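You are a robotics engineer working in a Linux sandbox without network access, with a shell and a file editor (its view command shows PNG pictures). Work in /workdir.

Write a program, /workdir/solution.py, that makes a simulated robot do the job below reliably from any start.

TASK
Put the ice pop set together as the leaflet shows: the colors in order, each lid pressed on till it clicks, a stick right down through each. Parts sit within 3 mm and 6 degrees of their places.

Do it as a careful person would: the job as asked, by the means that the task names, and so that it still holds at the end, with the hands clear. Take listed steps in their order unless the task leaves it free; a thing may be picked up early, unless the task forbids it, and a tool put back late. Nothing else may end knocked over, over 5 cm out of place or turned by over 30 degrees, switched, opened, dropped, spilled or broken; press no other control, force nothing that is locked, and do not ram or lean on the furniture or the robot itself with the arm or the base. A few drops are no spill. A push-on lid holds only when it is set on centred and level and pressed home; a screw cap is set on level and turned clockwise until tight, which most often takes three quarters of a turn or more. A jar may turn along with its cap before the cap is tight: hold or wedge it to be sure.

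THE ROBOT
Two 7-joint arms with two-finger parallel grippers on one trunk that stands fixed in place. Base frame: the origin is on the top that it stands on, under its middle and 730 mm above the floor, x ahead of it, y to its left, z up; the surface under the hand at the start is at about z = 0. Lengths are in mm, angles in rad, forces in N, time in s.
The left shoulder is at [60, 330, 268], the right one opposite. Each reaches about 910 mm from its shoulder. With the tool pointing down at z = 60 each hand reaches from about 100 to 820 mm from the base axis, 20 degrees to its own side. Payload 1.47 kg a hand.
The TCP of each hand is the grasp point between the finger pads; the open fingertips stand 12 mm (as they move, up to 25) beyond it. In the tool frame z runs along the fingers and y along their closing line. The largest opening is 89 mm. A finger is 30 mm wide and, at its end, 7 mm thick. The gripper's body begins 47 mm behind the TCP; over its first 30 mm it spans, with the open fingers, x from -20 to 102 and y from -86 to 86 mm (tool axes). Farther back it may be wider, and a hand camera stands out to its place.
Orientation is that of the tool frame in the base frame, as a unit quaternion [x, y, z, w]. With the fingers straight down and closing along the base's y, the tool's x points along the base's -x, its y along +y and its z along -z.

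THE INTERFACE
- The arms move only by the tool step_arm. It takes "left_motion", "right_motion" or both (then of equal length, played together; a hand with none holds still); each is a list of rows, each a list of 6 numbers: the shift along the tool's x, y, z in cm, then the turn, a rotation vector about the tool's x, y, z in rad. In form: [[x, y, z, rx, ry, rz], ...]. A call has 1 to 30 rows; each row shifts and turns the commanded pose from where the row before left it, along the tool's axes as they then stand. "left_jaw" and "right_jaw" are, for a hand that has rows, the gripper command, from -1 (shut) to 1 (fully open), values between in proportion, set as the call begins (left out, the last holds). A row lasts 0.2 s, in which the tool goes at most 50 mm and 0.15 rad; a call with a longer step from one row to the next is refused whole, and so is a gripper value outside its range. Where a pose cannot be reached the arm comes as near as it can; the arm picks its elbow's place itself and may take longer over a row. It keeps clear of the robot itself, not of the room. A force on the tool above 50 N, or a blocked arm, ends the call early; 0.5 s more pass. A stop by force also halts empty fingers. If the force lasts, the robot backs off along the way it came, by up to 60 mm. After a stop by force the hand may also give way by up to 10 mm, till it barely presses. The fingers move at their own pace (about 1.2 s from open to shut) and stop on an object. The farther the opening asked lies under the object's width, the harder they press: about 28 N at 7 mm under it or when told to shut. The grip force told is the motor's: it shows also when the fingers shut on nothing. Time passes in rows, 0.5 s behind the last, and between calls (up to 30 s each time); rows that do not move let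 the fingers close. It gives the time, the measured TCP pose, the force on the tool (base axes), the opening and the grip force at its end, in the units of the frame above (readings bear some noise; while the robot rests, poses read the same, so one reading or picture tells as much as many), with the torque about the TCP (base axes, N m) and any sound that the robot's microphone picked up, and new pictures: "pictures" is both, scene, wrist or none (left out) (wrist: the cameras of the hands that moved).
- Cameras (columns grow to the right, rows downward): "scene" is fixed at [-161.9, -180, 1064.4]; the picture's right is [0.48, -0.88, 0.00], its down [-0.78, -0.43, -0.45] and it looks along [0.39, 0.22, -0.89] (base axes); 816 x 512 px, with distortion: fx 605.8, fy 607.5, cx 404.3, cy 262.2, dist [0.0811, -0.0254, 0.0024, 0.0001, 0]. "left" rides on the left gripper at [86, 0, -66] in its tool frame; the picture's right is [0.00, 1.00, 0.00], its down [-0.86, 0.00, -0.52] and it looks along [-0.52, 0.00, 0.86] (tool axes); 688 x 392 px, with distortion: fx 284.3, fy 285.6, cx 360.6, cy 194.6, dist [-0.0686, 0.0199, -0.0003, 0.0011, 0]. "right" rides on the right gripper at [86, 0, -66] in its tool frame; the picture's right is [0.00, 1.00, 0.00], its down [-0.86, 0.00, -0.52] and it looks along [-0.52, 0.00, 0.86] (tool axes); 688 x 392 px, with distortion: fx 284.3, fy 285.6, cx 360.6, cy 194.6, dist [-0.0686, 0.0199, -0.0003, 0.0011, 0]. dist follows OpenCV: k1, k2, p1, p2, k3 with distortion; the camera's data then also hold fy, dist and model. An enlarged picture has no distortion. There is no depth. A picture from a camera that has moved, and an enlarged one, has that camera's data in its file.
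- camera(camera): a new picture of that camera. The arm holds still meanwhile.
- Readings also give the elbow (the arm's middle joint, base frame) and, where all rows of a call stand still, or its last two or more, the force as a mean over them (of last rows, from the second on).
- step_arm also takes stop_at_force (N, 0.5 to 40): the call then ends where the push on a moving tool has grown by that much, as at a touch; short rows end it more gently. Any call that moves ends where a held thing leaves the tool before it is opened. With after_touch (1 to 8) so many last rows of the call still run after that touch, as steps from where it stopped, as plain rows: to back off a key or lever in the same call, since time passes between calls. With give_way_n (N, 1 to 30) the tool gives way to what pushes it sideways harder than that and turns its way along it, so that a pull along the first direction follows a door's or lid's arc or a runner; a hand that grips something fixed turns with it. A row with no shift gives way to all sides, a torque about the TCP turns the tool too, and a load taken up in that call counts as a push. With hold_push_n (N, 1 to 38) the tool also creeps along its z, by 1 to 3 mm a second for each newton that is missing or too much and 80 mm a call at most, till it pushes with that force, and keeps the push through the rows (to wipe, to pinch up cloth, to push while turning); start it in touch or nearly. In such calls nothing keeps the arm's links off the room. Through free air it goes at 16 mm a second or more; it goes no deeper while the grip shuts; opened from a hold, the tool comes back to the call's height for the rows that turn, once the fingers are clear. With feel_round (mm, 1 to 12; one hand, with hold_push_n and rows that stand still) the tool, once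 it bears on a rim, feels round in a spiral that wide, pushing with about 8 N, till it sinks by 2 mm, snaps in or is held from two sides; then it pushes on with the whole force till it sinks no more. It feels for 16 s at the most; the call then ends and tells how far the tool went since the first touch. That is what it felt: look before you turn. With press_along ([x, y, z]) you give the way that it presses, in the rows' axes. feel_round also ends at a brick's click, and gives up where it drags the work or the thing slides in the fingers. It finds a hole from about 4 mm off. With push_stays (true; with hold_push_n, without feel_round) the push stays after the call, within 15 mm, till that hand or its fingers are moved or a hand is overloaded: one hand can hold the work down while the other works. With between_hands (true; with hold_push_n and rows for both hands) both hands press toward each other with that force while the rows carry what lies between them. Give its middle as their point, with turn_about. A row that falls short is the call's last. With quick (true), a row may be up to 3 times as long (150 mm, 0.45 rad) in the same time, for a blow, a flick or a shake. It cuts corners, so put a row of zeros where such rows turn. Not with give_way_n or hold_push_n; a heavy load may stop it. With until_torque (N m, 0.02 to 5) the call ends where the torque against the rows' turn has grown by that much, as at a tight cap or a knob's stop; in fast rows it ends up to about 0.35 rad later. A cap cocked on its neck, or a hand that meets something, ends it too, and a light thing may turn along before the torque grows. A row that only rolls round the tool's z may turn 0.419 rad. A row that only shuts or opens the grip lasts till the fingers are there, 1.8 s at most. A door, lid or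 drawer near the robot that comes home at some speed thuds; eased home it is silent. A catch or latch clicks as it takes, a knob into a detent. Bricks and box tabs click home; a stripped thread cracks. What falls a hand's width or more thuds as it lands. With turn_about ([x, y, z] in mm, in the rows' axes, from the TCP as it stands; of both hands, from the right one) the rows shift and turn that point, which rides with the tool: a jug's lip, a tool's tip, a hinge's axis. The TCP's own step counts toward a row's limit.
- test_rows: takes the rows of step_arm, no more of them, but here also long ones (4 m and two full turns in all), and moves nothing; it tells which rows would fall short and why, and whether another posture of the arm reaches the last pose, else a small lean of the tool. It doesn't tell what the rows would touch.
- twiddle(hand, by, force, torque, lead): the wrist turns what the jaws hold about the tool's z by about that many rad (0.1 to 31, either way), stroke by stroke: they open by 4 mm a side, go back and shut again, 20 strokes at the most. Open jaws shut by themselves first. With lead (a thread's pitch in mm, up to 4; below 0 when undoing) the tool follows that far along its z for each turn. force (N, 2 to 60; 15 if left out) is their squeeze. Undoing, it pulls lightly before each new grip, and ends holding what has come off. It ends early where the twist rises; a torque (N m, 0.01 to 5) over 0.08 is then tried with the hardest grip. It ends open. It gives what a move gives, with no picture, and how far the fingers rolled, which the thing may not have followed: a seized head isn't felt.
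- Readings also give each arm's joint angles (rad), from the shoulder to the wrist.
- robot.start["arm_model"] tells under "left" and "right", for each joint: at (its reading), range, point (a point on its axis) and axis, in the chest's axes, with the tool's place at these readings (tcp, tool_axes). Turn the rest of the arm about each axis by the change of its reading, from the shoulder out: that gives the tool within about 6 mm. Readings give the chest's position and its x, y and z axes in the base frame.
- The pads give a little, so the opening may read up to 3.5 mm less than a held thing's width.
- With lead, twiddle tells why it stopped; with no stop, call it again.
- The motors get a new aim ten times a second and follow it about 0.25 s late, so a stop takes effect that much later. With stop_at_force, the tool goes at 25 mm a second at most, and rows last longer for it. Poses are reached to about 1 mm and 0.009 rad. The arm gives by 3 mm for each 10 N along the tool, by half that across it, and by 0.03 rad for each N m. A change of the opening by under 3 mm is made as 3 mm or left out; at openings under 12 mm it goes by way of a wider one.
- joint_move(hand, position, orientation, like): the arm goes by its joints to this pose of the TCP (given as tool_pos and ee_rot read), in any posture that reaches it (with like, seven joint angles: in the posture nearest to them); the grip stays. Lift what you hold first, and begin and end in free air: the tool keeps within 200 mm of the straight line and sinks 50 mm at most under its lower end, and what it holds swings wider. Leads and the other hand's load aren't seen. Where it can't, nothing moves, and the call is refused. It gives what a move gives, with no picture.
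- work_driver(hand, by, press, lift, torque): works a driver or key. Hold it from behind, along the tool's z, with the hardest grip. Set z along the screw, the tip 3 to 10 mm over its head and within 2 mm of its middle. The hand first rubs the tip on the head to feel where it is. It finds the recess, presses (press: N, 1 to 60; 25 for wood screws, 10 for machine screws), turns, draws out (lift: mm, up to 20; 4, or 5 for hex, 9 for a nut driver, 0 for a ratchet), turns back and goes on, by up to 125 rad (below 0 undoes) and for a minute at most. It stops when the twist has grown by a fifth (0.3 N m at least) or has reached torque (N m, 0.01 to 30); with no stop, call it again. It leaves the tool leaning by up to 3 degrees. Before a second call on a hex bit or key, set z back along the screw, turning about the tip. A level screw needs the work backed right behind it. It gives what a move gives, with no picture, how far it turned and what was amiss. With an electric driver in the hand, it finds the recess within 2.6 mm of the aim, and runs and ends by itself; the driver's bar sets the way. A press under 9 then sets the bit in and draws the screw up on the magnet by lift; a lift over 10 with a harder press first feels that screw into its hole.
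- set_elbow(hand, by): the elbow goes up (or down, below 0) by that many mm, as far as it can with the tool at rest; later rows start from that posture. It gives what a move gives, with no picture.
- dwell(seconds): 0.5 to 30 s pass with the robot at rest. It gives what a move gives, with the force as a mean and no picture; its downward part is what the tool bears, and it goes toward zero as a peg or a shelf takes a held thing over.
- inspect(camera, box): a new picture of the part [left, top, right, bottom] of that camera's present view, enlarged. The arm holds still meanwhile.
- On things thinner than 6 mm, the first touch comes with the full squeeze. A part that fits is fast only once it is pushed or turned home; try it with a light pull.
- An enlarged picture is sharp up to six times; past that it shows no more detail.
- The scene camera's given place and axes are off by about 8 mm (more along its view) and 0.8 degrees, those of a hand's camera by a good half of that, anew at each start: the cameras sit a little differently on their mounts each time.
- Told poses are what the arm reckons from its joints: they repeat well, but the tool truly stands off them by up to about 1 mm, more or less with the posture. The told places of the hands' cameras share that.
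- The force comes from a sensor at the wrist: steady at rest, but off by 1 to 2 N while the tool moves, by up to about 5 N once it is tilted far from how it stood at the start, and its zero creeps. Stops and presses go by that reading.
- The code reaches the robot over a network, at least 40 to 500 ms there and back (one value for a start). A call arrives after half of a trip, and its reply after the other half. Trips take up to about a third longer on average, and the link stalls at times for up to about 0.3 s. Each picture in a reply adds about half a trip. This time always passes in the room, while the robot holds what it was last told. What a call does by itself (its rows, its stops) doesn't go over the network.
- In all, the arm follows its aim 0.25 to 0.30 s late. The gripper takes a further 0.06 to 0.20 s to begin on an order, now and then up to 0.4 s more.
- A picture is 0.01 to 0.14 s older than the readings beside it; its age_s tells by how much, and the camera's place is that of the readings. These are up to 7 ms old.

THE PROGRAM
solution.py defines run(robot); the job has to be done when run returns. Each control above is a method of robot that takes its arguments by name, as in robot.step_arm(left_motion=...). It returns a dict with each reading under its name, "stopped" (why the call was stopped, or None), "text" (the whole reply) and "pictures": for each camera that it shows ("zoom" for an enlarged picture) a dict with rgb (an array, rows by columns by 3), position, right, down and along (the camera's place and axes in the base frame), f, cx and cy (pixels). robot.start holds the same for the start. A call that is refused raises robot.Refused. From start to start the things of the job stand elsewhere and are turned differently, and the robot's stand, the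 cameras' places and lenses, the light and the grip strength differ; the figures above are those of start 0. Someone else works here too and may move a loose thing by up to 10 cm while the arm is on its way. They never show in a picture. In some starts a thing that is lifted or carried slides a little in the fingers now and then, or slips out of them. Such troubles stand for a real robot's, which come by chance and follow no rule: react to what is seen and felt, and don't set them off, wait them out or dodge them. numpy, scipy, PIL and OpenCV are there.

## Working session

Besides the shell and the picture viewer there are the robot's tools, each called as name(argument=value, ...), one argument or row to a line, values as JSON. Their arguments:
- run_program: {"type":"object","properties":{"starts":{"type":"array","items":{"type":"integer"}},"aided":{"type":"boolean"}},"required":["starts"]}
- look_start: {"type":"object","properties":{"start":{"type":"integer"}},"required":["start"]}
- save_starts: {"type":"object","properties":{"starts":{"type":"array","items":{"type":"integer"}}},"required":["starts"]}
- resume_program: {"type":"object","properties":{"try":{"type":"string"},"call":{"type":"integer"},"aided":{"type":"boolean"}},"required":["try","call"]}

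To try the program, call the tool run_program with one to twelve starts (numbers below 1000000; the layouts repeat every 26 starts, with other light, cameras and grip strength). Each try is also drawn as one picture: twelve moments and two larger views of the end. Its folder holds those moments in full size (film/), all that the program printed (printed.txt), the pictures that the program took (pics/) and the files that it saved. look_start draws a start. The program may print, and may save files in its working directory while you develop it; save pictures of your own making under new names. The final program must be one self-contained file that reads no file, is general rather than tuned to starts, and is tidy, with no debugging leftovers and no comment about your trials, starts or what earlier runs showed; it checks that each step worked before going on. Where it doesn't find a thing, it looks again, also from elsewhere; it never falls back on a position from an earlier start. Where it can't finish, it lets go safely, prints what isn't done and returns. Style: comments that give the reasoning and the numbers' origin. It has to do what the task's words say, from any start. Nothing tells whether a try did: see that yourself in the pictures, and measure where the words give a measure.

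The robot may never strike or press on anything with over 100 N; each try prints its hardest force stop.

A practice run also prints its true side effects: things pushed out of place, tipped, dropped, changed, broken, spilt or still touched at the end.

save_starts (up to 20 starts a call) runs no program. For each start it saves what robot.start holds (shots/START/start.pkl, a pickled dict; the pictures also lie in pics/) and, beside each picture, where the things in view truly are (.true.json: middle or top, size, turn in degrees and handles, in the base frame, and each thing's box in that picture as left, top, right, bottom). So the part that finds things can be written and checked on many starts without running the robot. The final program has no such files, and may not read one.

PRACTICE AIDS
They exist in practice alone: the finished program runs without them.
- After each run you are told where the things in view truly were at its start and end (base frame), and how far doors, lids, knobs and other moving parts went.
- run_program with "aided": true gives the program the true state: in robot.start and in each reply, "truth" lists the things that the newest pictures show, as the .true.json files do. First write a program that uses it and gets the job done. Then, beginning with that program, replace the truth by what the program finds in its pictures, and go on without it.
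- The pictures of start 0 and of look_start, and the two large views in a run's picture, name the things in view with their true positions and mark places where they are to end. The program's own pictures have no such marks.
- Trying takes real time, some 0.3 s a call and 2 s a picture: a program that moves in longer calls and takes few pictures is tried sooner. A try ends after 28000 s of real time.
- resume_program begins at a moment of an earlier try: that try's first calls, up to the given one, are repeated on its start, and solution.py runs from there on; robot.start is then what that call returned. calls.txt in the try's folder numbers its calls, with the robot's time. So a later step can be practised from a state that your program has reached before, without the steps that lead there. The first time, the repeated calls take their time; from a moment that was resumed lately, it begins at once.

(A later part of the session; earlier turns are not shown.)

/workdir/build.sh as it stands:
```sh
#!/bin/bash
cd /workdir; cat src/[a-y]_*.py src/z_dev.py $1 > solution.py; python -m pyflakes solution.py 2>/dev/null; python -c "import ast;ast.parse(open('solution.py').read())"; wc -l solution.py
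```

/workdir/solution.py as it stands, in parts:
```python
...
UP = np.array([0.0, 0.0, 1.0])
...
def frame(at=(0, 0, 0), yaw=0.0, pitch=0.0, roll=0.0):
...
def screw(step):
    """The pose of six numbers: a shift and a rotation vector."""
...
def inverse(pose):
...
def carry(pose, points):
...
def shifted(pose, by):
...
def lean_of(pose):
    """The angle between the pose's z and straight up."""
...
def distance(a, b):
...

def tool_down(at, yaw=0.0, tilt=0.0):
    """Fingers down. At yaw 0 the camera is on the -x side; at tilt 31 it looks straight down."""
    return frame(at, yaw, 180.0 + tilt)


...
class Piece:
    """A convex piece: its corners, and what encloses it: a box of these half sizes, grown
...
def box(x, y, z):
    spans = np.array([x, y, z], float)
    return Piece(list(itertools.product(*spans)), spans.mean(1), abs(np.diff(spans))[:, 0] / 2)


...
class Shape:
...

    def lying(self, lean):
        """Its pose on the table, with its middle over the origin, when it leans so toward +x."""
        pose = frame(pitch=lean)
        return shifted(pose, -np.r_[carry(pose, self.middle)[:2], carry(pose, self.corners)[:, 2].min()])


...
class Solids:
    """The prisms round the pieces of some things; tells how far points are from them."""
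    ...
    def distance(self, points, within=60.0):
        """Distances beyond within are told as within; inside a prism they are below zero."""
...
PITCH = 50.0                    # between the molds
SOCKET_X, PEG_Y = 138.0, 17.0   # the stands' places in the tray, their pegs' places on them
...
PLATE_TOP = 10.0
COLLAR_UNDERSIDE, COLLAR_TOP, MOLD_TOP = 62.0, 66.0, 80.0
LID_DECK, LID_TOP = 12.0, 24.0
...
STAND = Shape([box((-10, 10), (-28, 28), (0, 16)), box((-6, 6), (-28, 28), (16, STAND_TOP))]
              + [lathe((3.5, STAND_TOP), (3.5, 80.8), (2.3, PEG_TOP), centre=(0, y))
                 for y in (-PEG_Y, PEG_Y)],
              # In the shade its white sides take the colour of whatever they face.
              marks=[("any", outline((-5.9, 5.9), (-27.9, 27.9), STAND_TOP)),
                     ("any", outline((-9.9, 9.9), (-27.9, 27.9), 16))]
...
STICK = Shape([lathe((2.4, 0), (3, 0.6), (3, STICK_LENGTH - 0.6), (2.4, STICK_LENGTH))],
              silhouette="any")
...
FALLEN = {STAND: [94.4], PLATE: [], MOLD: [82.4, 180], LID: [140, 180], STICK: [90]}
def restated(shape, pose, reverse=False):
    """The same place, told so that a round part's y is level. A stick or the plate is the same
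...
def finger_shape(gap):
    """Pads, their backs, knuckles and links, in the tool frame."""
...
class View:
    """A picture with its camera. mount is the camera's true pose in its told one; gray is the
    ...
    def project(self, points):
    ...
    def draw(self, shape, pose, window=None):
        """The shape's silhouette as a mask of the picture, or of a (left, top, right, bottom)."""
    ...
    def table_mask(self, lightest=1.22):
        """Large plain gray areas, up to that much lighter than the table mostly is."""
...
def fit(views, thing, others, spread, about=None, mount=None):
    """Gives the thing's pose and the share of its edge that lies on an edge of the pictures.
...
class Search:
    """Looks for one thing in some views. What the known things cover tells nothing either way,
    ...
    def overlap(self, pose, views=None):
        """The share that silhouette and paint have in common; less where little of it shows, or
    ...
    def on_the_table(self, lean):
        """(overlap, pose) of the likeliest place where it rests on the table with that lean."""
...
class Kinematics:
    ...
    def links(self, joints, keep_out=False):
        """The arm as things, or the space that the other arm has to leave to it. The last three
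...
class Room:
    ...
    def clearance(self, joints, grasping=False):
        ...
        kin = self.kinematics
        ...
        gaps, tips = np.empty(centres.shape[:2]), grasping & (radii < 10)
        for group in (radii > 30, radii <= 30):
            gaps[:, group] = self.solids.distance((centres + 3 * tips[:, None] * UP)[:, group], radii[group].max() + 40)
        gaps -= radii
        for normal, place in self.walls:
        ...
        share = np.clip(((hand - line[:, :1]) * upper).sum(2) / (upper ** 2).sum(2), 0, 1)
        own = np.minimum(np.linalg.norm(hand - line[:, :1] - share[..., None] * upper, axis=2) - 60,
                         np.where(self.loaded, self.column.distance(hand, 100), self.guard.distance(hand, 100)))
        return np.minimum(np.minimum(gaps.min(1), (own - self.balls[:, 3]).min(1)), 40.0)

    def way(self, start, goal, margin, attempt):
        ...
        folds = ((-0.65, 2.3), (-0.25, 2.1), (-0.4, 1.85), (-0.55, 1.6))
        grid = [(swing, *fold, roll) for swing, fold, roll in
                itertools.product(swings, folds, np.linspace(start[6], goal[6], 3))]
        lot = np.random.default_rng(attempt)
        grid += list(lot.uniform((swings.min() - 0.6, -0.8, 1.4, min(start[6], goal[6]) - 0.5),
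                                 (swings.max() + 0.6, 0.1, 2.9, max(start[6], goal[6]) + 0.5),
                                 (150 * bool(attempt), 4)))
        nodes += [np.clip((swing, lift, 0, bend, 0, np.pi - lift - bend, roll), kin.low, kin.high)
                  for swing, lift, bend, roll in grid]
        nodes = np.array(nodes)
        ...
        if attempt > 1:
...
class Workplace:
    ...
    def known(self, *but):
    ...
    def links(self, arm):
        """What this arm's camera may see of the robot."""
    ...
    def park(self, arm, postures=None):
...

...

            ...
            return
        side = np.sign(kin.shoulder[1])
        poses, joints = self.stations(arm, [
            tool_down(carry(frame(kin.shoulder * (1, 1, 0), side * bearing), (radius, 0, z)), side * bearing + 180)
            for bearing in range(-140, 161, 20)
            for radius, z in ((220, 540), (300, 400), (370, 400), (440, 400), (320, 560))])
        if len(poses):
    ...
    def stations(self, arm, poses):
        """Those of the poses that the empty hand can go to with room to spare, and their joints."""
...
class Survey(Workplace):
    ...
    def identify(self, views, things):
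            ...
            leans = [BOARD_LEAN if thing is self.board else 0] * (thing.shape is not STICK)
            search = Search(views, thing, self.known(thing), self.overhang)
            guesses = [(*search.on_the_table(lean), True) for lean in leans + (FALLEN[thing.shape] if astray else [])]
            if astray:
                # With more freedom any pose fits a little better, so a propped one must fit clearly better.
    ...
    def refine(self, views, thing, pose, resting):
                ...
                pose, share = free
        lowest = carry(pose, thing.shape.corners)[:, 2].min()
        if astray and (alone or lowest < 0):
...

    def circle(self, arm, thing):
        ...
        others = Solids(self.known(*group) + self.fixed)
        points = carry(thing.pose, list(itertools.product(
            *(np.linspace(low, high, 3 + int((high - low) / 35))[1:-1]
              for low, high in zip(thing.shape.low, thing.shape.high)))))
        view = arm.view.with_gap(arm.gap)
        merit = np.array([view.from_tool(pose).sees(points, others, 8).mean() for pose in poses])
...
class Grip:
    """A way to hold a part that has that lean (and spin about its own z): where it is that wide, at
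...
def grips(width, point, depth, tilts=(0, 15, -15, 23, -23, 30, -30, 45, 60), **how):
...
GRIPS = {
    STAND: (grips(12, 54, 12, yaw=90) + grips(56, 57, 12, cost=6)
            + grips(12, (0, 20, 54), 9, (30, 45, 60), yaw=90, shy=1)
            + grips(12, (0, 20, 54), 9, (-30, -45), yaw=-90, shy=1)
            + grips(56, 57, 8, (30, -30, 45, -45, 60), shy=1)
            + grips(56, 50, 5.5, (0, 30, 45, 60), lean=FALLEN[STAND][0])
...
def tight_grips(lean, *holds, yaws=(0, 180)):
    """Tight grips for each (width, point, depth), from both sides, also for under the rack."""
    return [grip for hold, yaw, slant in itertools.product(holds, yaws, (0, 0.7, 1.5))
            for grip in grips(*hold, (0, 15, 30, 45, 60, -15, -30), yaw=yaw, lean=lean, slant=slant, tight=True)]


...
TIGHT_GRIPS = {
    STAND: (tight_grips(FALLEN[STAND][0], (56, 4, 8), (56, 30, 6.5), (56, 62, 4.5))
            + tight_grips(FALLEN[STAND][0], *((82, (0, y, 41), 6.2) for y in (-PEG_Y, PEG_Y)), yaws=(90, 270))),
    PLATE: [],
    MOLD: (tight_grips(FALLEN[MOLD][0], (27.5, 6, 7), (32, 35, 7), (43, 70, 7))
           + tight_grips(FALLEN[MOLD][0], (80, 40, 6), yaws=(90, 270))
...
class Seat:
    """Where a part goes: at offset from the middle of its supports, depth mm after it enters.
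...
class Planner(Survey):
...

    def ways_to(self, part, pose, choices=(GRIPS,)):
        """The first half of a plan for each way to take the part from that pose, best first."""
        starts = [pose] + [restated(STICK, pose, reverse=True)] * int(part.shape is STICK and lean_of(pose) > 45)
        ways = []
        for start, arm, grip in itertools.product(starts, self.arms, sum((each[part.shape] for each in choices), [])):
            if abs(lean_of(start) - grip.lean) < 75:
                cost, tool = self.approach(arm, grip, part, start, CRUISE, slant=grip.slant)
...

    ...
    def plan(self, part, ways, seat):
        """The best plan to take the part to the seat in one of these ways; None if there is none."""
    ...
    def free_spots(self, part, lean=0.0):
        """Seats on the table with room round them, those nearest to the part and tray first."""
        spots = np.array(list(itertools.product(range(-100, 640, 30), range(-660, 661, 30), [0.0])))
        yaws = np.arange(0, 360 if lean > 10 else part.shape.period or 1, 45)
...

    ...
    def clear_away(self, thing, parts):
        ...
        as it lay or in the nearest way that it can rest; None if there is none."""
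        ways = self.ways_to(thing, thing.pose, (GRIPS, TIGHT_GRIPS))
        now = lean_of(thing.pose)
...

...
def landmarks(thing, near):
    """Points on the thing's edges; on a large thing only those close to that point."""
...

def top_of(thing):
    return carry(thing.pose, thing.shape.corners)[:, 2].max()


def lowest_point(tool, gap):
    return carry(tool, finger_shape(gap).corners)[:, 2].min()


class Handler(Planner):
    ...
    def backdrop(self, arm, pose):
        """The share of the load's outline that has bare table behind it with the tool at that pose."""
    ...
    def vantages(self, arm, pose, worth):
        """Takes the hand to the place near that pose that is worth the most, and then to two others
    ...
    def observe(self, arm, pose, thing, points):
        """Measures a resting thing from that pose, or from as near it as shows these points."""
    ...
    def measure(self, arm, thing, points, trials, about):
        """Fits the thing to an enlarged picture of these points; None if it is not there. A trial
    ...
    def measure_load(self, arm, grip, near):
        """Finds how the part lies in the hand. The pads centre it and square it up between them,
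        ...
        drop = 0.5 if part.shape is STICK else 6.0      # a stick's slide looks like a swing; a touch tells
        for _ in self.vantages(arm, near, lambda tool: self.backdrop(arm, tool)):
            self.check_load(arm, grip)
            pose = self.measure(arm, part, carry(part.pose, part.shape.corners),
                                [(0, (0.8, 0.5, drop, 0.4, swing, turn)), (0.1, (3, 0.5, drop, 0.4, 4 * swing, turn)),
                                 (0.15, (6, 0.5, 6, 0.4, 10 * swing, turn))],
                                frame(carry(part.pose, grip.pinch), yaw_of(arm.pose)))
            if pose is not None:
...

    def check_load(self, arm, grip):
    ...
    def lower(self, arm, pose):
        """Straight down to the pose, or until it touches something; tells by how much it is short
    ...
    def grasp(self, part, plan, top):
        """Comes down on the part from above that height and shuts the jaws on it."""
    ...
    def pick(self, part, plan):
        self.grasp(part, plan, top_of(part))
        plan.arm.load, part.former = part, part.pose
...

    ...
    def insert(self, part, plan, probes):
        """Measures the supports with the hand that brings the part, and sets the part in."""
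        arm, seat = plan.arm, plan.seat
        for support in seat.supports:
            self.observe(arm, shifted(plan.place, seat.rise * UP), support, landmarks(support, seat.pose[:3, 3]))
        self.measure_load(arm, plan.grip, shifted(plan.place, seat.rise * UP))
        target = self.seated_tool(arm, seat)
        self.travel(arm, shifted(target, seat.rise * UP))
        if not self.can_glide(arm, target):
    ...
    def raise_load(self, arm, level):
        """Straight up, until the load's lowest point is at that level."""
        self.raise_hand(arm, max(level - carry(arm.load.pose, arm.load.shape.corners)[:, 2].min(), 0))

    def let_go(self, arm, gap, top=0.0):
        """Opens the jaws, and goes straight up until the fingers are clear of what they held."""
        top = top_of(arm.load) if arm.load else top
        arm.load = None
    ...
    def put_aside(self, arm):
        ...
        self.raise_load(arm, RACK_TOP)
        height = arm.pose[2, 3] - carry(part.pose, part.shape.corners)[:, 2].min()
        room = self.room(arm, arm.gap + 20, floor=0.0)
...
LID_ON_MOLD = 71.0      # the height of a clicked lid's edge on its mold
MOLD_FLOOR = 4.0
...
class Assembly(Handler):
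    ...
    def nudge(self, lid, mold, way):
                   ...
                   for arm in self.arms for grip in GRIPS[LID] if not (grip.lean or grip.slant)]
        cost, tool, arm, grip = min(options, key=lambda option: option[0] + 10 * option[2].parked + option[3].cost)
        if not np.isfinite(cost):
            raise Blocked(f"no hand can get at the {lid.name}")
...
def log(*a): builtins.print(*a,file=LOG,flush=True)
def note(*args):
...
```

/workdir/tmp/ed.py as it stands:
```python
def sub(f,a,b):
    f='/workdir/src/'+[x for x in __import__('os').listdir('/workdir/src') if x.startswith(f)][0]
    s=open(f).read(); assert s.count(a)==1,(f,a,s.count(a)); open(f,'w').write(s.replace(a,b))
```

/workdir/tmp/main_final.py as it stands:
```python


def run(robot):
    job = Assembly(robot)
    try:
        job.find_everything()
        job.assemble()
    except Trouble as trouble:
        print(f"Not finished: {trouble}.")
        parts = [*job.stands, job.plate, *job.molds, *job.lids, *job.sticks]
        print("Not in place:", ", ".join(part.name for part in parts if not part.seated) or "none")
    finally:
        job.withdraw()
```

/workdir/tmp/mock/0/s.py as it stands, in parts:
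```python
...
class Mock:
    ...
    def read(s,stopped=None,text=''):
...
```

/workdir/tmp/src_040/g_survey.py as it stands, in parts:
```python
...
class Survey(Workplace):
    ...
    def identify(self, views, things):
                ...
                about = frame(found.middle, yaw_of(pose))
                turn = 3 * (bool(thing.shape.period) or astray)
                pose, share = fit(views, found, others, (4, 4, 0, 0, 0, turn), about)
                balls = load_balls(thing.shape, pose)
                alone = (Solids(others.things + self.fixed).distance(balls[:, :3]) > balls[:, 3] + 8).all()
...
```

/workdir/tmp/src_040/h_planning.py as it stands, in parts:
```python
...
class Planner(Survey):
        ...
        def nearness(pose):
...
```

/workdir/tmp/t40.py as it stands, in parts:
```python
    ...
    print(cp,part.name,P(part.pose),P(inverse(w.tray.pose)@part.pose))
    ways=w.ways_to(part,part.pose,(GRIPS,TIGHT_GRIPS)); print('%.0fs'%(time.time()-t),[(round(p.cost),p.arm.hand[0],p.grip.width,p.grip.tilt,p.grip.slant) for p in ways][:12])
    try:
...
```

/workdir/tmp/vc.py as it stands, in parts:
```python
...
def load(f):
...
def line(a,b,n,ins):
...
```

View /workdir/tmp/a.png

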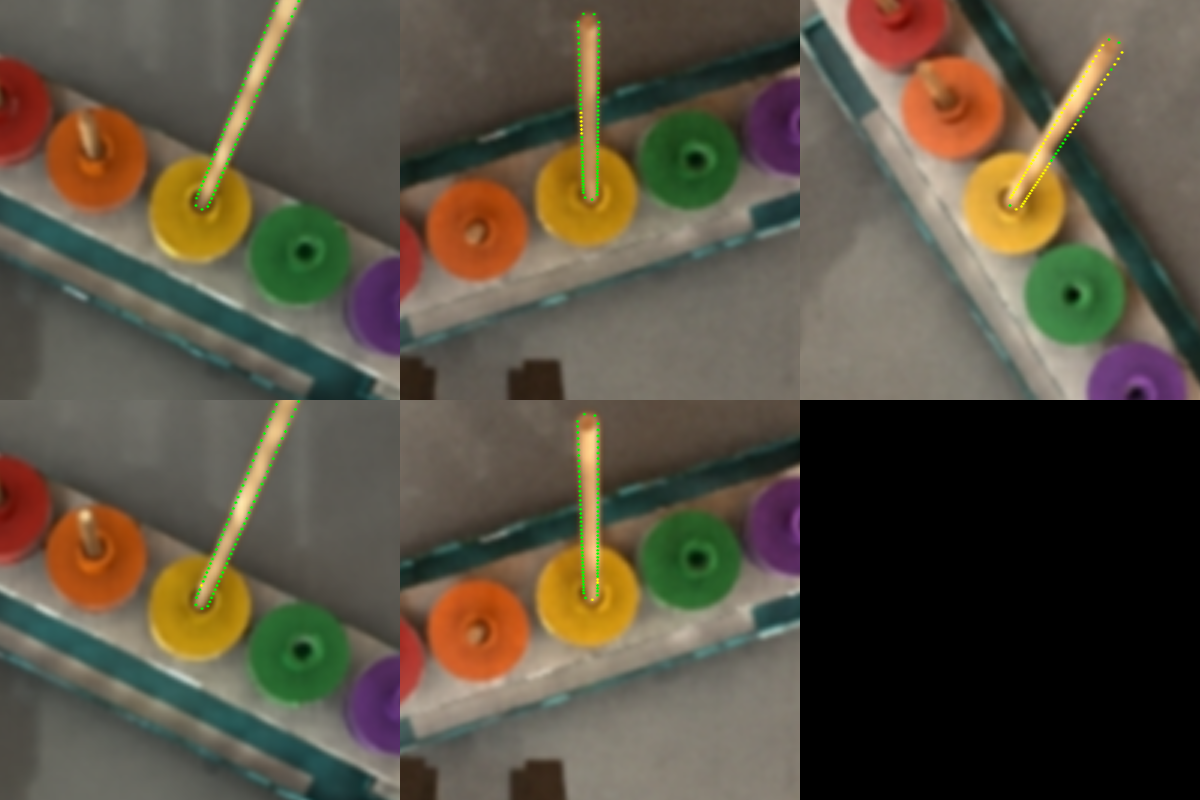

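```bash
cd /workdir && python - <<'EOF'
import sys; sys.path.insert(0,'/workdir/tmp')
from ed import sub
sub('k', """                try:
                    self.nudge(self.lids[k], self.molds[k], way)
                except Trouble as trouble:
                    note("TROUBLE in nudge", trouble)
""", """                with contextlib.suppress(Trouble):      # the next measure tells what has come of it
                    self.nudge(self.lids[k], self.molds[k], way)
""")
EOF
cat > final.sh <<'EOF'
#!/bin/bash
cd /workdir
python - <<'PY'
import ast,glob,re
src=''.join(open(f).read() for f in sorted(glob.glob('src/[a-y]_*.py')))+open('tmp/main_final.py').read()
lines=src.split('\n'); drop=set()
for n in ast.walk(ast.parse(src)):
    if isinstance(n,ast.Expr) and isinstance(n.value,ast.Call) and getattr(n.value.func,'id','') in('note','keep','keep_case','checkpoint'):
        drop|=set(range(n.lineno-1,n.end_lineno))
out='\n'.join(l for k,l in enumerate(lines) if k not in drop)
ast.parse(out); open('solution.py','w').write(out)
PY
python -m pyflakes solution.py; wc -l solution.py
EOF
chmod +x final.sh; ./final.sh; for n in 100 110 115 120; do echo $n $(awk -v n=$n 'length>n' solution.py | wc -l); done; awk 'length>110{print FILENAME":"FNR": "$0}' solution.py | cut -c1-170
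```

```text
2398 solution.py
100 143
110 31
115 14
120 3
solution.py:466:             table = (self.table_mask() if paint == "paper" else self.table_mask(lightest=1.7)).astype(np.float32)
solution.py:492:             amount = cv2.merge([0.8 * np.log(level), (red - blue) / level, (green - (red + blue) / 2) / level])
solution.py:774:                 due = drawn if lit is None else drawn * np.maximum(view.draw(lit, pose, window), 0.05 + 0.15 * paint[part])
solution.py:776:                 whole = cv2.contourArea(cv2.convexHull(view.project(carry(pose, corners)).astype(np.float32))) + 1
solution.py:822:         blurred = [(view, cv2.GaussianBlur(paint, (0, 0), 4 * view.focal[0] / 300)) for view, _, paint in self.views]
solution.py:840:         for score, pose in sorted(((self.overlap(pose), pose) for pose in guesses), key=lambda pair: -pair[0]):
solution.py:859:             trials = [about @ screw(sign * change) @ inverse(about) @ pose for about, change in moves for sign in (-1, 1)]
solution.py:860:             trials = [shifted(trial, max(-carry(trial, shape.corners)[:, 2].min(), 0) * UP) for trial in trials]
solution.py:987:         reached = ((joints > self.low) & (joints < self.high)).all(1) & (joints[:, 3] > 0.55)   # not stretched out
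solution.py:1017:         self.solids, self.column, self.guard = Solids(things), Solids([kinematics.column]), Solids([kinematics.guard])
solution.py:1032:             gaps[:, group] = self.solids.distance((centres + 3 * tips[:, None] * UP)[:, group], radii[group].max() + 40)
solution.py:1042:                          np.where(self.loaded, self.column.distance(hand, 100), self.guard.distance(hand, 100)))
solution.py:1291:             tool_down(carry(frame(kin.shoulder * (1, 1, 0), side * bearing), (radius, 0, z)), side * bearing + 180)
solution.py:1381:         self.cells = np.array(list(itertools.product(range(-240, 900, 60), range(-780, 781, 60), [20])), float)
solution.py:1386:             arm.view = View(self.robot.start["pictures"][arm.hand], arm.mount, arm.gap, robot=self.links(arm), arm=arm)
solution.py:1532:             guesses = [(*search.on_the_table(lean), True) for lean in leans + (FALLEN[thing.shape] if astray else [])]
solution.py:1559:         pose, share = fit(views, found, others, (4, 4, 0, 0, 0, 3 * (bool(thing.shape.period) or astray)), about)
solution.py:1565:             turns = [min(np.degrees(5 / np.linalg.norm(np.delete(levers, k, 1), axis=1).max()), 10) for k in range(3)]
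solution.py:1702:             for grip in grips(*hold, (0, 15, 30, 45, 60, -15, -30), yaw=yaw, lean=lean, slant=slant, tight=True)]
solution.py:1708:             + tight_grips(FALLEN[STAND][0], *((82, (0, y, 41), 6.2) for y in (-PEG_Y, PEG_Y)), yaws=(90, 270))),
solution.py:1797:         others = [thing for thing in self.known(part) + self.fixed if Solids([thing]).distance(points, 1).min() > -4]
solution.py:1803:         starts = [pose] + [restated(STICK, pose, reverse=True)] * int(part.shape is STICK and lean_of(pose) > 45)
solution.py:1805:         for start, arm, grip in itertools.product(starts, self.arms, sum((each[part.shape] for each in choices), [])):
solution.py:1894:         return [thing for thing in sorted(nearness, key=nearness.get) if nearness[thing] < 100 + thing.shape.radius]
solution.py:1956:         shifts = np.array(list(itertools.product((-100, -50, 0, 35, 70, 110), (0, -70, 70), (0, 50, 110))), float)
solution.py:2028:                                 [(0, (0.8, 0.5, drop, 0.4, swing, turn)), (0.1, (3, 0.5, drop, 0.4, 4 * swing, turn)),
solution.py:2143:             self.observe(arm, shifted(plan.place, seat.rise * UP), support, landmarks(support, seat.pose[:3, 3]))
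solution.py:2241:         self.lower(arm, shifted(arm.pose, (max(height - arm.pose[2, 3] - 25, 2 - lowest_point(arm.pose, arm.gap))) * UP))
solution.py:2267:         yield [(mold, Seat([self.plate], frame((PITCH * (k - 2), 0, PLATE_TOP - COLLAR_UNDERSIDE)), COLLAR_UNDERSIDE))
solution.py:2271:         yield [(stick, Seat([lid], frame((MOLD_FLOOR - LID_ON_MOLD) * UP), LID_TOP + LID_ON_MOLD - MOLD_FLOOR))
solution.py:2363:         cost, tool, arm, grip = min(options, key=lambda option: option[0] + 10 * option[2].parked + option[3].cost)
python3.13: No module named pyflakes
```

```bash
cd /workdir && cat > tmp/e12.py <<'EOF'
import sys; sys.path.insert(0,'/workdir/tmp')
from ed import sub
sub('b', """            table = (self.table_mask() if paint == "paper" else self.table_mask(lightest=1.7)).astype(np.float32)
""", """            table = self.table_mask() if paint == "paper" else self.table_mask(lightest=1.7)
            table = table.astype(np.float32)
""")
sub('b', """            amount = cv2.merge([0.8 * np.log(level), (red - blue) / level, (green - (red + blue) / 2) / level])
""", """            amount = cv2.merge([0.8 * np.log(level), (red - blue) / level,
                                (green - (red + blue) / 2) / level])
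""")
sub('d', """                due = drawn if lit is None else drawn * np.maximum(view.draw(lit, pose, window), 0.05 + 0.15 * paint[part])
                corners = (lit if lit and shape is STAND else shape).corners
                whole = cv2.contourArea(cv2.convexHull(view.project(carry(pose, corners)).astype(np.float32))) + 1
""", """                due = drawn
                if lit:     # its shaded faces count for little
                    due = drawn * np.maximum(view.draw(lit, pose, window), 0.05 + 0.15 * paint[part])
                pixels = view.project(carry(pose, (lit if lit and shape is STAND else shape).corners))
                whole = cv2.contourArea(cv2.convexHull(pixels.astype(np.float32))) + 1
""")
sub('d', """        blurred = [(view, cv2.GaussianBlur(paint, (0, 0), 4 * view.focal[0] / 300)) for view, _, paint in self.views]
""", """        blurred = [(view, cv2.GaussianBlur(paint, (0, 0), view.focal[0] / 75))
                   for view, _, paint in self.views]
""")
sub('d', """        for score, pose in sorted(((self.overlap(pose), pose) for pose in guesses), key=lambda pair: -pair[0]):
""", """        scored = [(self.overlap(pose), pose) for pose in guesses]
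        for score, pose in sorted(scored, key=lambda pair: -pair[0]):
""")
sub('d', """            trials = [about @ screw(sign * change) @ inverse(about) @ pose for about, change in moves for sign in (-1, 1)]
            trials = [shifted(trial, max(-carry(trial, shape.corners)[:, 2].min(), 0) * UP) for trial in trials]
""", """            trials = [about @ screw(sign * change) @ inverse(about) @ pose
                      for about, change in moves for sign in (-1, 1)]
            trials = [shifted(trial, max(-shape.bottom(trial), 0) * UP) for trial in trials]
""")
sub('a', """    def lying(self, lean):
        \"\"\"Its pose on the table, with its middle over the origin, when it leans so toward +x.\"\"\"
        pose = frame(pitch=lean)
        return shifted(pose, -np.r_[carry(pose, self.middle)[:2], carry(pose, self.corners)[:, 2].min()])
""", """    def bottom(self, pose):
        return carry(pose, self.corners)[:, 2].min()

    def top(self, pose):
        return carry(pose, self.corners)[:, 2].max()

    def lying(self, lean):
        \"\"\"Its pose on the table, with its middle over the origin, when it leans so toward +x.\"\"\"
        pose = frame(pitch=lean)
        return shifted(pose, -np.r_[carry(pose, self.middle)[:2], self.bottom(pose)])
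""")
sub('e', """        reached = ((joints > self.low) & (joints < self.high)).all(1) & (joints[:, 3] > 0.55)   # not stretched out
""", """        reached = ((joints > self.low) & (joints < self.high)).all(1)
        reached &= joints[:, 3] > 0.55      # the elbow is not stretched out
""")
sub('e', """        self.solids, self.column, self.guard = Solids(things), Solids([kinematics.column]), Solids([kinematics.guard])
""", """        self.solids = Solids(things)
        self.column, self.guard = Solids([kinematics.column]), Solids([kinematics.guard])
""")
sub('e', """        for group in (radii > 30, radii <= 30):
            gaps[:, group] = self.solids.distance((centres + 3 * tips[:, None] * UP)[:, group], radii[group].max() + 40)
""", """        raised = centres + 3 * tips[:, None] * UP
        for group in (radii > 30, radii <= 30):
            gaps[:, group] = self.solids.distance(raised[:, group], radii[group].max() + 40)
""")
sub('e', """        own = np.minimum(np.linalg.norm(hand - line[:, :1] - share[..., None] * upper, axis=2) - 60,
                         np.where(self.loaded, self.column.distance(hand, 100), self.guard.distance(hand, 100)))
""", """        column = np.where(self.loaded, self.column.distance(hand, 100), self.guard.distance(hand, 100))
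        own = np.minimum(np.linalg.norm(hand - line[:, :1] - share[..., None] * upper, axis=2) - 60, column)
""")
sub('f', """        side = np.sign(kin.shoulder[1])
        poses, joints = self.stations(arm, [
            tool_down(carry(frame(kin.shoulder * (1, 1, 0), side * bearing), (radius, 0, z)), side * bearing + 180)
            for bearing in range(-140, 161, 20)
""", """        side = np.sign(kin.shoulder[1])
        poses, joints = self.stations(arm, [
            tool_down(carry(frame(kin.shoulder * (1, 1, 0), bearing), (radius, 0, z)), bearing + 180)
            for bearing in side * np.arange(-140, 161, 20)
""")
sub('g', """        self.cells = np.array(list(itertools.product(range(-240, 900, 60), range(-780, 781, 60), [20])), float)
""", """        self.cells = grid(range(-240, 900, 60), range(-780, 781, 60), [20])     # where things may be
""")
sub('a', """def tool_down(at,""", """def grid(*axes):
    return np.array(list(itertools.product(*axes)), float)


def tool_down(at,""")
sub('a', "Piece(list(itertools.product(*spans)), spans.mean(1)", "Piece(grid(*spans), spans.mean(1)")
sub('g', """        points = carry(thing.pose, list(itertools.product(
            *(np.linspace(low, high, 3 + int((high - low) / 35))[1:-1]
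              for low, high in zip(thing.shape.low, thing.shape.high)))))
""", """        points = carry(thing.pose, grid(*(np.linspace(low, high, 3 + int((high - low) / 35))[1:-1]
                                          for low, high in zip(thing.shape.low, thing.shape.high))))
""")
sub('h', "np.array(list(itertools.product(range(-100, 640, 30), range(-660, 661, 30), [0.0])))", "grid(range(-100, 640, 30), range(-660, 661, 30), [0])")
sub('i', "np.array(list(itertools.product((-100, -50, 0, 35, 70, 110), (0, -70, 70), (0, 50, 110))), float)", "grid((-100, -50, 0, 35, 70, 110), (0, -70, 70), (0, 50, 110))")
sub('e', """        grid = [(swing, *fold, roll) for swing, fold, roll in
                itertools.product(swings, folds, np.linspace(start[6], goal[6], 3))]
        lot = np.random.default_rng(attempt)
        grid += list(lot.uniform((swings.min() - 0.6, -0.8, 1.4, min(start[6], goal[6]) - 0.5),
                                 (swings.max() + 0.6, 0.1, 2.9, max(start[6], goal[6]) + 0.5),
                                 (150 * bool(attempt), 4)))
""", """        net = [(swing, *fold, roll) for swing, fold, roll in
               itertools.product(swings, folds, np.linspace(start[6], goal[6], 3))]
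        lot = np.random.default_rng(attempt)
        net += list(lot.uniform((swings.min() - 0.6, -0.8, 1.4, min(start[6], goal[6]) - 0.5),
                                (swings.max() + 0.6, 0.1, 2.9, max(start[6], goal[6]) + 0.5),
                                (150 * bool(attempt), 4)))
""")
sub('e', "for swing, lift, bend, roll in grid]", "for swing, lift, bend, roll in net]")
sub('g', """            arm.view = View(self.robot.start["pictures"][arm.hand], arm.mount, arm.gap, robot=self.links(arm), arm=arm)
""", """            picture = self.robot.start["pictures"][arm.hand]
            arm.view = View(picture, arm.mount, arm.gap, robot=self.links(arm), arm=arm)
""")
sub('g', """            search = Search(views, thing, self.known(thing), self.overhang)
            guesses = [(*search.on_the_table(lean), True) for lean in leans + (FALLEN[thing.shape] if astray else [])]
""", """            leans += FALLEN[thing.shape] if astray else []
            search = Search(views, thing, self.known(thing), self.overhang)
            guesses = [(*search.on_the_table(lean), True) for lean in leans]
""")
sub('g', """        pose, share = fit(views, found, others, (4, 4, 0, 0, 0, 3 * (bool(thing.shape.period) or astray)), about)
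""", """        turn = 3 * (bool(thing.shape.period) or astray)
        pose, share = fit(views, found, others, (4, 4, 0, 0, 0, turn), about)
""")
sub('g', """            turns = [min(np.degrees(5 / np.linalg.norm(np.delete(levers, k, 1), axis=1).max()), 10) for k in range(3)]
""", """            turns = [min(np.degrees(5 / np.linalg.norm(np.delete(levers, k, 1), axis=1).max()), 10)
                     for k in range(3)]
""")
sub('g', "lowest = carry(pose, thing.shape.corners)[:, 2].min()", "lowest = thing.shape.bottom(pose)")
sub('h', """    return [grip for hold, yaw, slant in itertools.product(holds, yaws, (0, 0.7, 1.5))
            for grip in grips(*hold, (0, 15, 30, 45, 60, -15, -30), yaw=yaw, lean=lean, slant=slant, tight=True)]
""", """    tilts = (0, 15, 30, 45, 60, -15, -30)
    return [Grip(*hold, tilt, yaw, lean, slant=slant, tight=True)
            for hold, yaw, slant, tilt in itertools.product(holds, yaws, (0, 0.7, 1.5), tilts)]
""")
sub('h', """            + tight_grips(FALLEN[STAND][0], *((82, (0, y, 41), 6.2) for y in (-PEG_Y, PEG_Y)), yaws=(90, 270))),
""", """            + tight_grips(FALLEN[STAND][0], (82, (0, -PEG_Y, 41), 6.2), (82, (0, PEG_Y, 41), 6.2),
                          yaws=(90, 270))),
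""")
sub('h', """        others = [thing for thing in self.known(part) + self.fixed if Solids([thing]).distance(points, 1).min() > -4]
""", """        others = [thing for thing in self.known(part) + self.fixed
                  if Solids([thing]).distance(points, 1).min() > -4]
""")
sub('h', """    def ways_to(self, part, pose, choices=(GRIPS,)):
        \"\"\"The first half of a plan for each way to take the part from that pose, best first.\"\"\"
        starts = [pose] + [restated(STICK, pose, reverse=True)] * int(part.shape is STICK and lean_of(pose) > 45)
        ways = []
        for start, arm, grip in itertools.product(starts, self.arms, sum((each[part.shape] for each in choices), [])):
""", """    def ways_to(self, part, pose, tight=False):
        \"\"\"The first half of a plan for each way to take the part from that pose, best first.\"\"\"
        starts = [pose]
        if part.shape is STICK and lean_of(pose) > 45:      # either end may become its top
            starts.append(restated(STICK, pose, reverse=True))
        choices = GRIPS[part.shape] + (TIGHT_GRIPS[part.shape] if tight else [])
        ways = []
        for start, arm, grip in itertools.product(starts, self.arms, choices):
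""")
sub('h', "self.ways_to(thing, thing.pose, (GRIPS, TIGHT_GRIPS))", "self.ways_to(thing, thing.pose, tight=True)")
sub('h', """        return [thing for thing in sorted(nearness, key=nearness.get) if nearness[thing] < 100 + thing.shape.radius]
""", """        return [thing for thing in sorted(nearness, key=nearness.get)
                if nearness[thing] < 100 + thing.shape.radius]
""")
sub('i', """        for _ in self.vantages(arm, near, lambda tool: self.backdrop(arm, tool)):
            self.check_load(arm, grip)
            pose = self.measure(arm, part, carry(part.pose, part.shape.corners),
                                [(0, (0.8, 0.5, drop, 0.4, swing, turn)), (0.1, (3, 0.5, drop, 0.4, 4 * swing, turn)),
                                 (0.15, (6, 0.5, 6, 0.4, 10 * swing, turn))],
""", """        trials = [(0, (0.8, 0.5, drop, 0.4, swing, turn)), (0.1, (3, 0.5, drop, 0.4, 4 * swing, turn)),
                  (0.15, (6, 0.5, 6, 0.4, 10 * swing, turn))]
        for _ in self.vantages(arm, near, lambda tool: self.backdrop(arm, tool)):
            self.check_load(arm, grip)
            pose = self.measure(arm, part, carry(part.pose, part.shape.corners), trials,
""")
sub('i', """        arm, seat = plan.arm, plan.seat
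        for support in seat.supports:
            self.observe(arm, shifted(plan.place, seat.rise * UP), support, landmarks(support, seat.pose[:3, 3]))
        self.measure_load(arm, plan.grip, shifted(plan.place, seat.rise * UP))
""", """        arm, seat = plan.arm, plan.seat
        above = shifted(plan.place, seat.rise * UP)
        for support in seat.supports:
            self.observe(arm, above, support, landmarks(support, seat.pose[:3, 3]))
        self.measure_load(arm, plan.grip, above)
""")
sub('i', """        self.lower(arm, shifted(arm.pose, (max(height - arm.pose[2, 3] - 25, 2 - lowest_point(arm.pose, arm.gap))) * UP))
""", """        down = min(arm.pose[2, 3] - height + 25, lowest_point(arm.pose, arm.gap) - 2)
        self.lower(arm, shifted(arm.pose, -down * UP))
""")
sub('i', """def top_of(thing):
    return carry(thing.pose, thing.shape.corners)[:, 2].max()


def lowest_point(tool, gap):
    return carry(tool, finger_shape(gap).corners)[:, 2].min()
""", """def lowest_point(tool, gap):
    return finger_shape(gap).bottom(tool)
""")
sub('i', "self.grasp(part, plan, top_of(part))", "self.grasp(part, plan, part.shape.top(part.pose))")
sub('i', "top = top_of(arm.load) if arm.load else top", "top = arm.load.shape.top(arm.load.pose) if arm.load else top")
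sub('i', "max(level - carry(arm.load.pose, arm.load.shape.corners)[:, 2].min(), 0)", "max(level - arm.load.shape.bottom(arm.load.pose), 0)")
sub('i', "height = arm.pose[2, 3] - carry(part.pose, part.shape.corners)[:, 2].min()", "height = arm.pose[2, 3] - part.shape.bottom(part.pose)")
sub('k', """        yield [(mold, Seat([self.plate], frame((PITCH * (k - 2), 0, PLATE_TOP - COLLAR_UNDERSIDE)), COLLAR_UNDERSIDE))
               for k, mold in enumerate(self.molds)]
""", """        hung = PLATE_TOP - COLLAR_UNDERSIDE
        yield [(mold, Seat([self.plate], frame((PITCH * (k - 2), 0, hung)), COLLAR_UNDERSIDE))
               for k, mold in enumerate(self.molds)]
""")
sub('k', """        yield [(stick, Seat([lid], frame((MOLD_FLOOR - LID_ON_MOLD) * UP), LID_TOP + LID_ON_MOLD - MOLD_FLOOR))
""", """        below = LID_ON_MOLD - MOLD_FLOOR
        yield [(stick, Seat([lid], frame(-below * UP), LID_TOP + below))
""")
sub('k', """        cost, tool, arm, grip = min(options, key=lambda option: option[0] + 10 * option[2].parked + option[3].cost)
""", """        cost, tool, arm, grip = min(options, key=lambda each: each[0] + 10 * each[2].parked + each[3].cost)
""")
EOF
python tmp/e12.py; grep -n "top_of\|(GRIPS" src/*.py tmp/simplan.py; sed -i 's/,(GRIPS,TIGHT_GRIPS))/,True)/' tmp/t40.py tmp/mc.py; ./final.sh 2>/dev/null; awk 'length>110{print FILENAME":"FNR": "$0}' solution.py | cut -c1-170; ./build.sh tmp/main_full.py; python tmp/t46.py; (python tmp/t_all.py runs/039_start2* runs/045_start4[23] 2>&1 | cut -c1-220)
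```

```text
tmp/simplan.py:16:        tips=lowest_point(plan.pick,g.width); hover=max(top_of(part)+36-tips,CRUISE+10-tips); up=way_up(plan.pick,g.slant)
tmp/simplan.py:24:    if travel: teleport(w,arm,shifted(plan.place,max(max(top_of(part)+35,CRUISE+10)-lowest_point(plan.place,g.width+10),0)*UP))
2428 solution.py
2524 solution.py
fits 0.6 [298, -58, 105, -9, 14, 0] 0.88
identify stick 0.62 0.88 [298, -58, 105, -9, 14, 0]
3 3.147312641143799
fits 0.62 [284, -56, 107, -8, 22, 0] 0.99
identify stick 0.67 0.99 [284, -56, 107, -8, 22, 0]
5 4.555393934249878
039_start27 8 [] [] 19s
039_start28 8 [] [] 20s
039_start29 8 [] [] 20s
045_start42 8 [] [] 24s
045_start43 8 [] [('stand', (np.float64(0.34), 0.53))] 21s
```

```bash
cd /workdir && sed -i 's/top_of(part)/part.shape.top(part.pose)/g' tmp/simplan.py && cp -r src tmp/src_047 && ./build.sh tmp/main_full.py
```

```text
2524 solution.py
```

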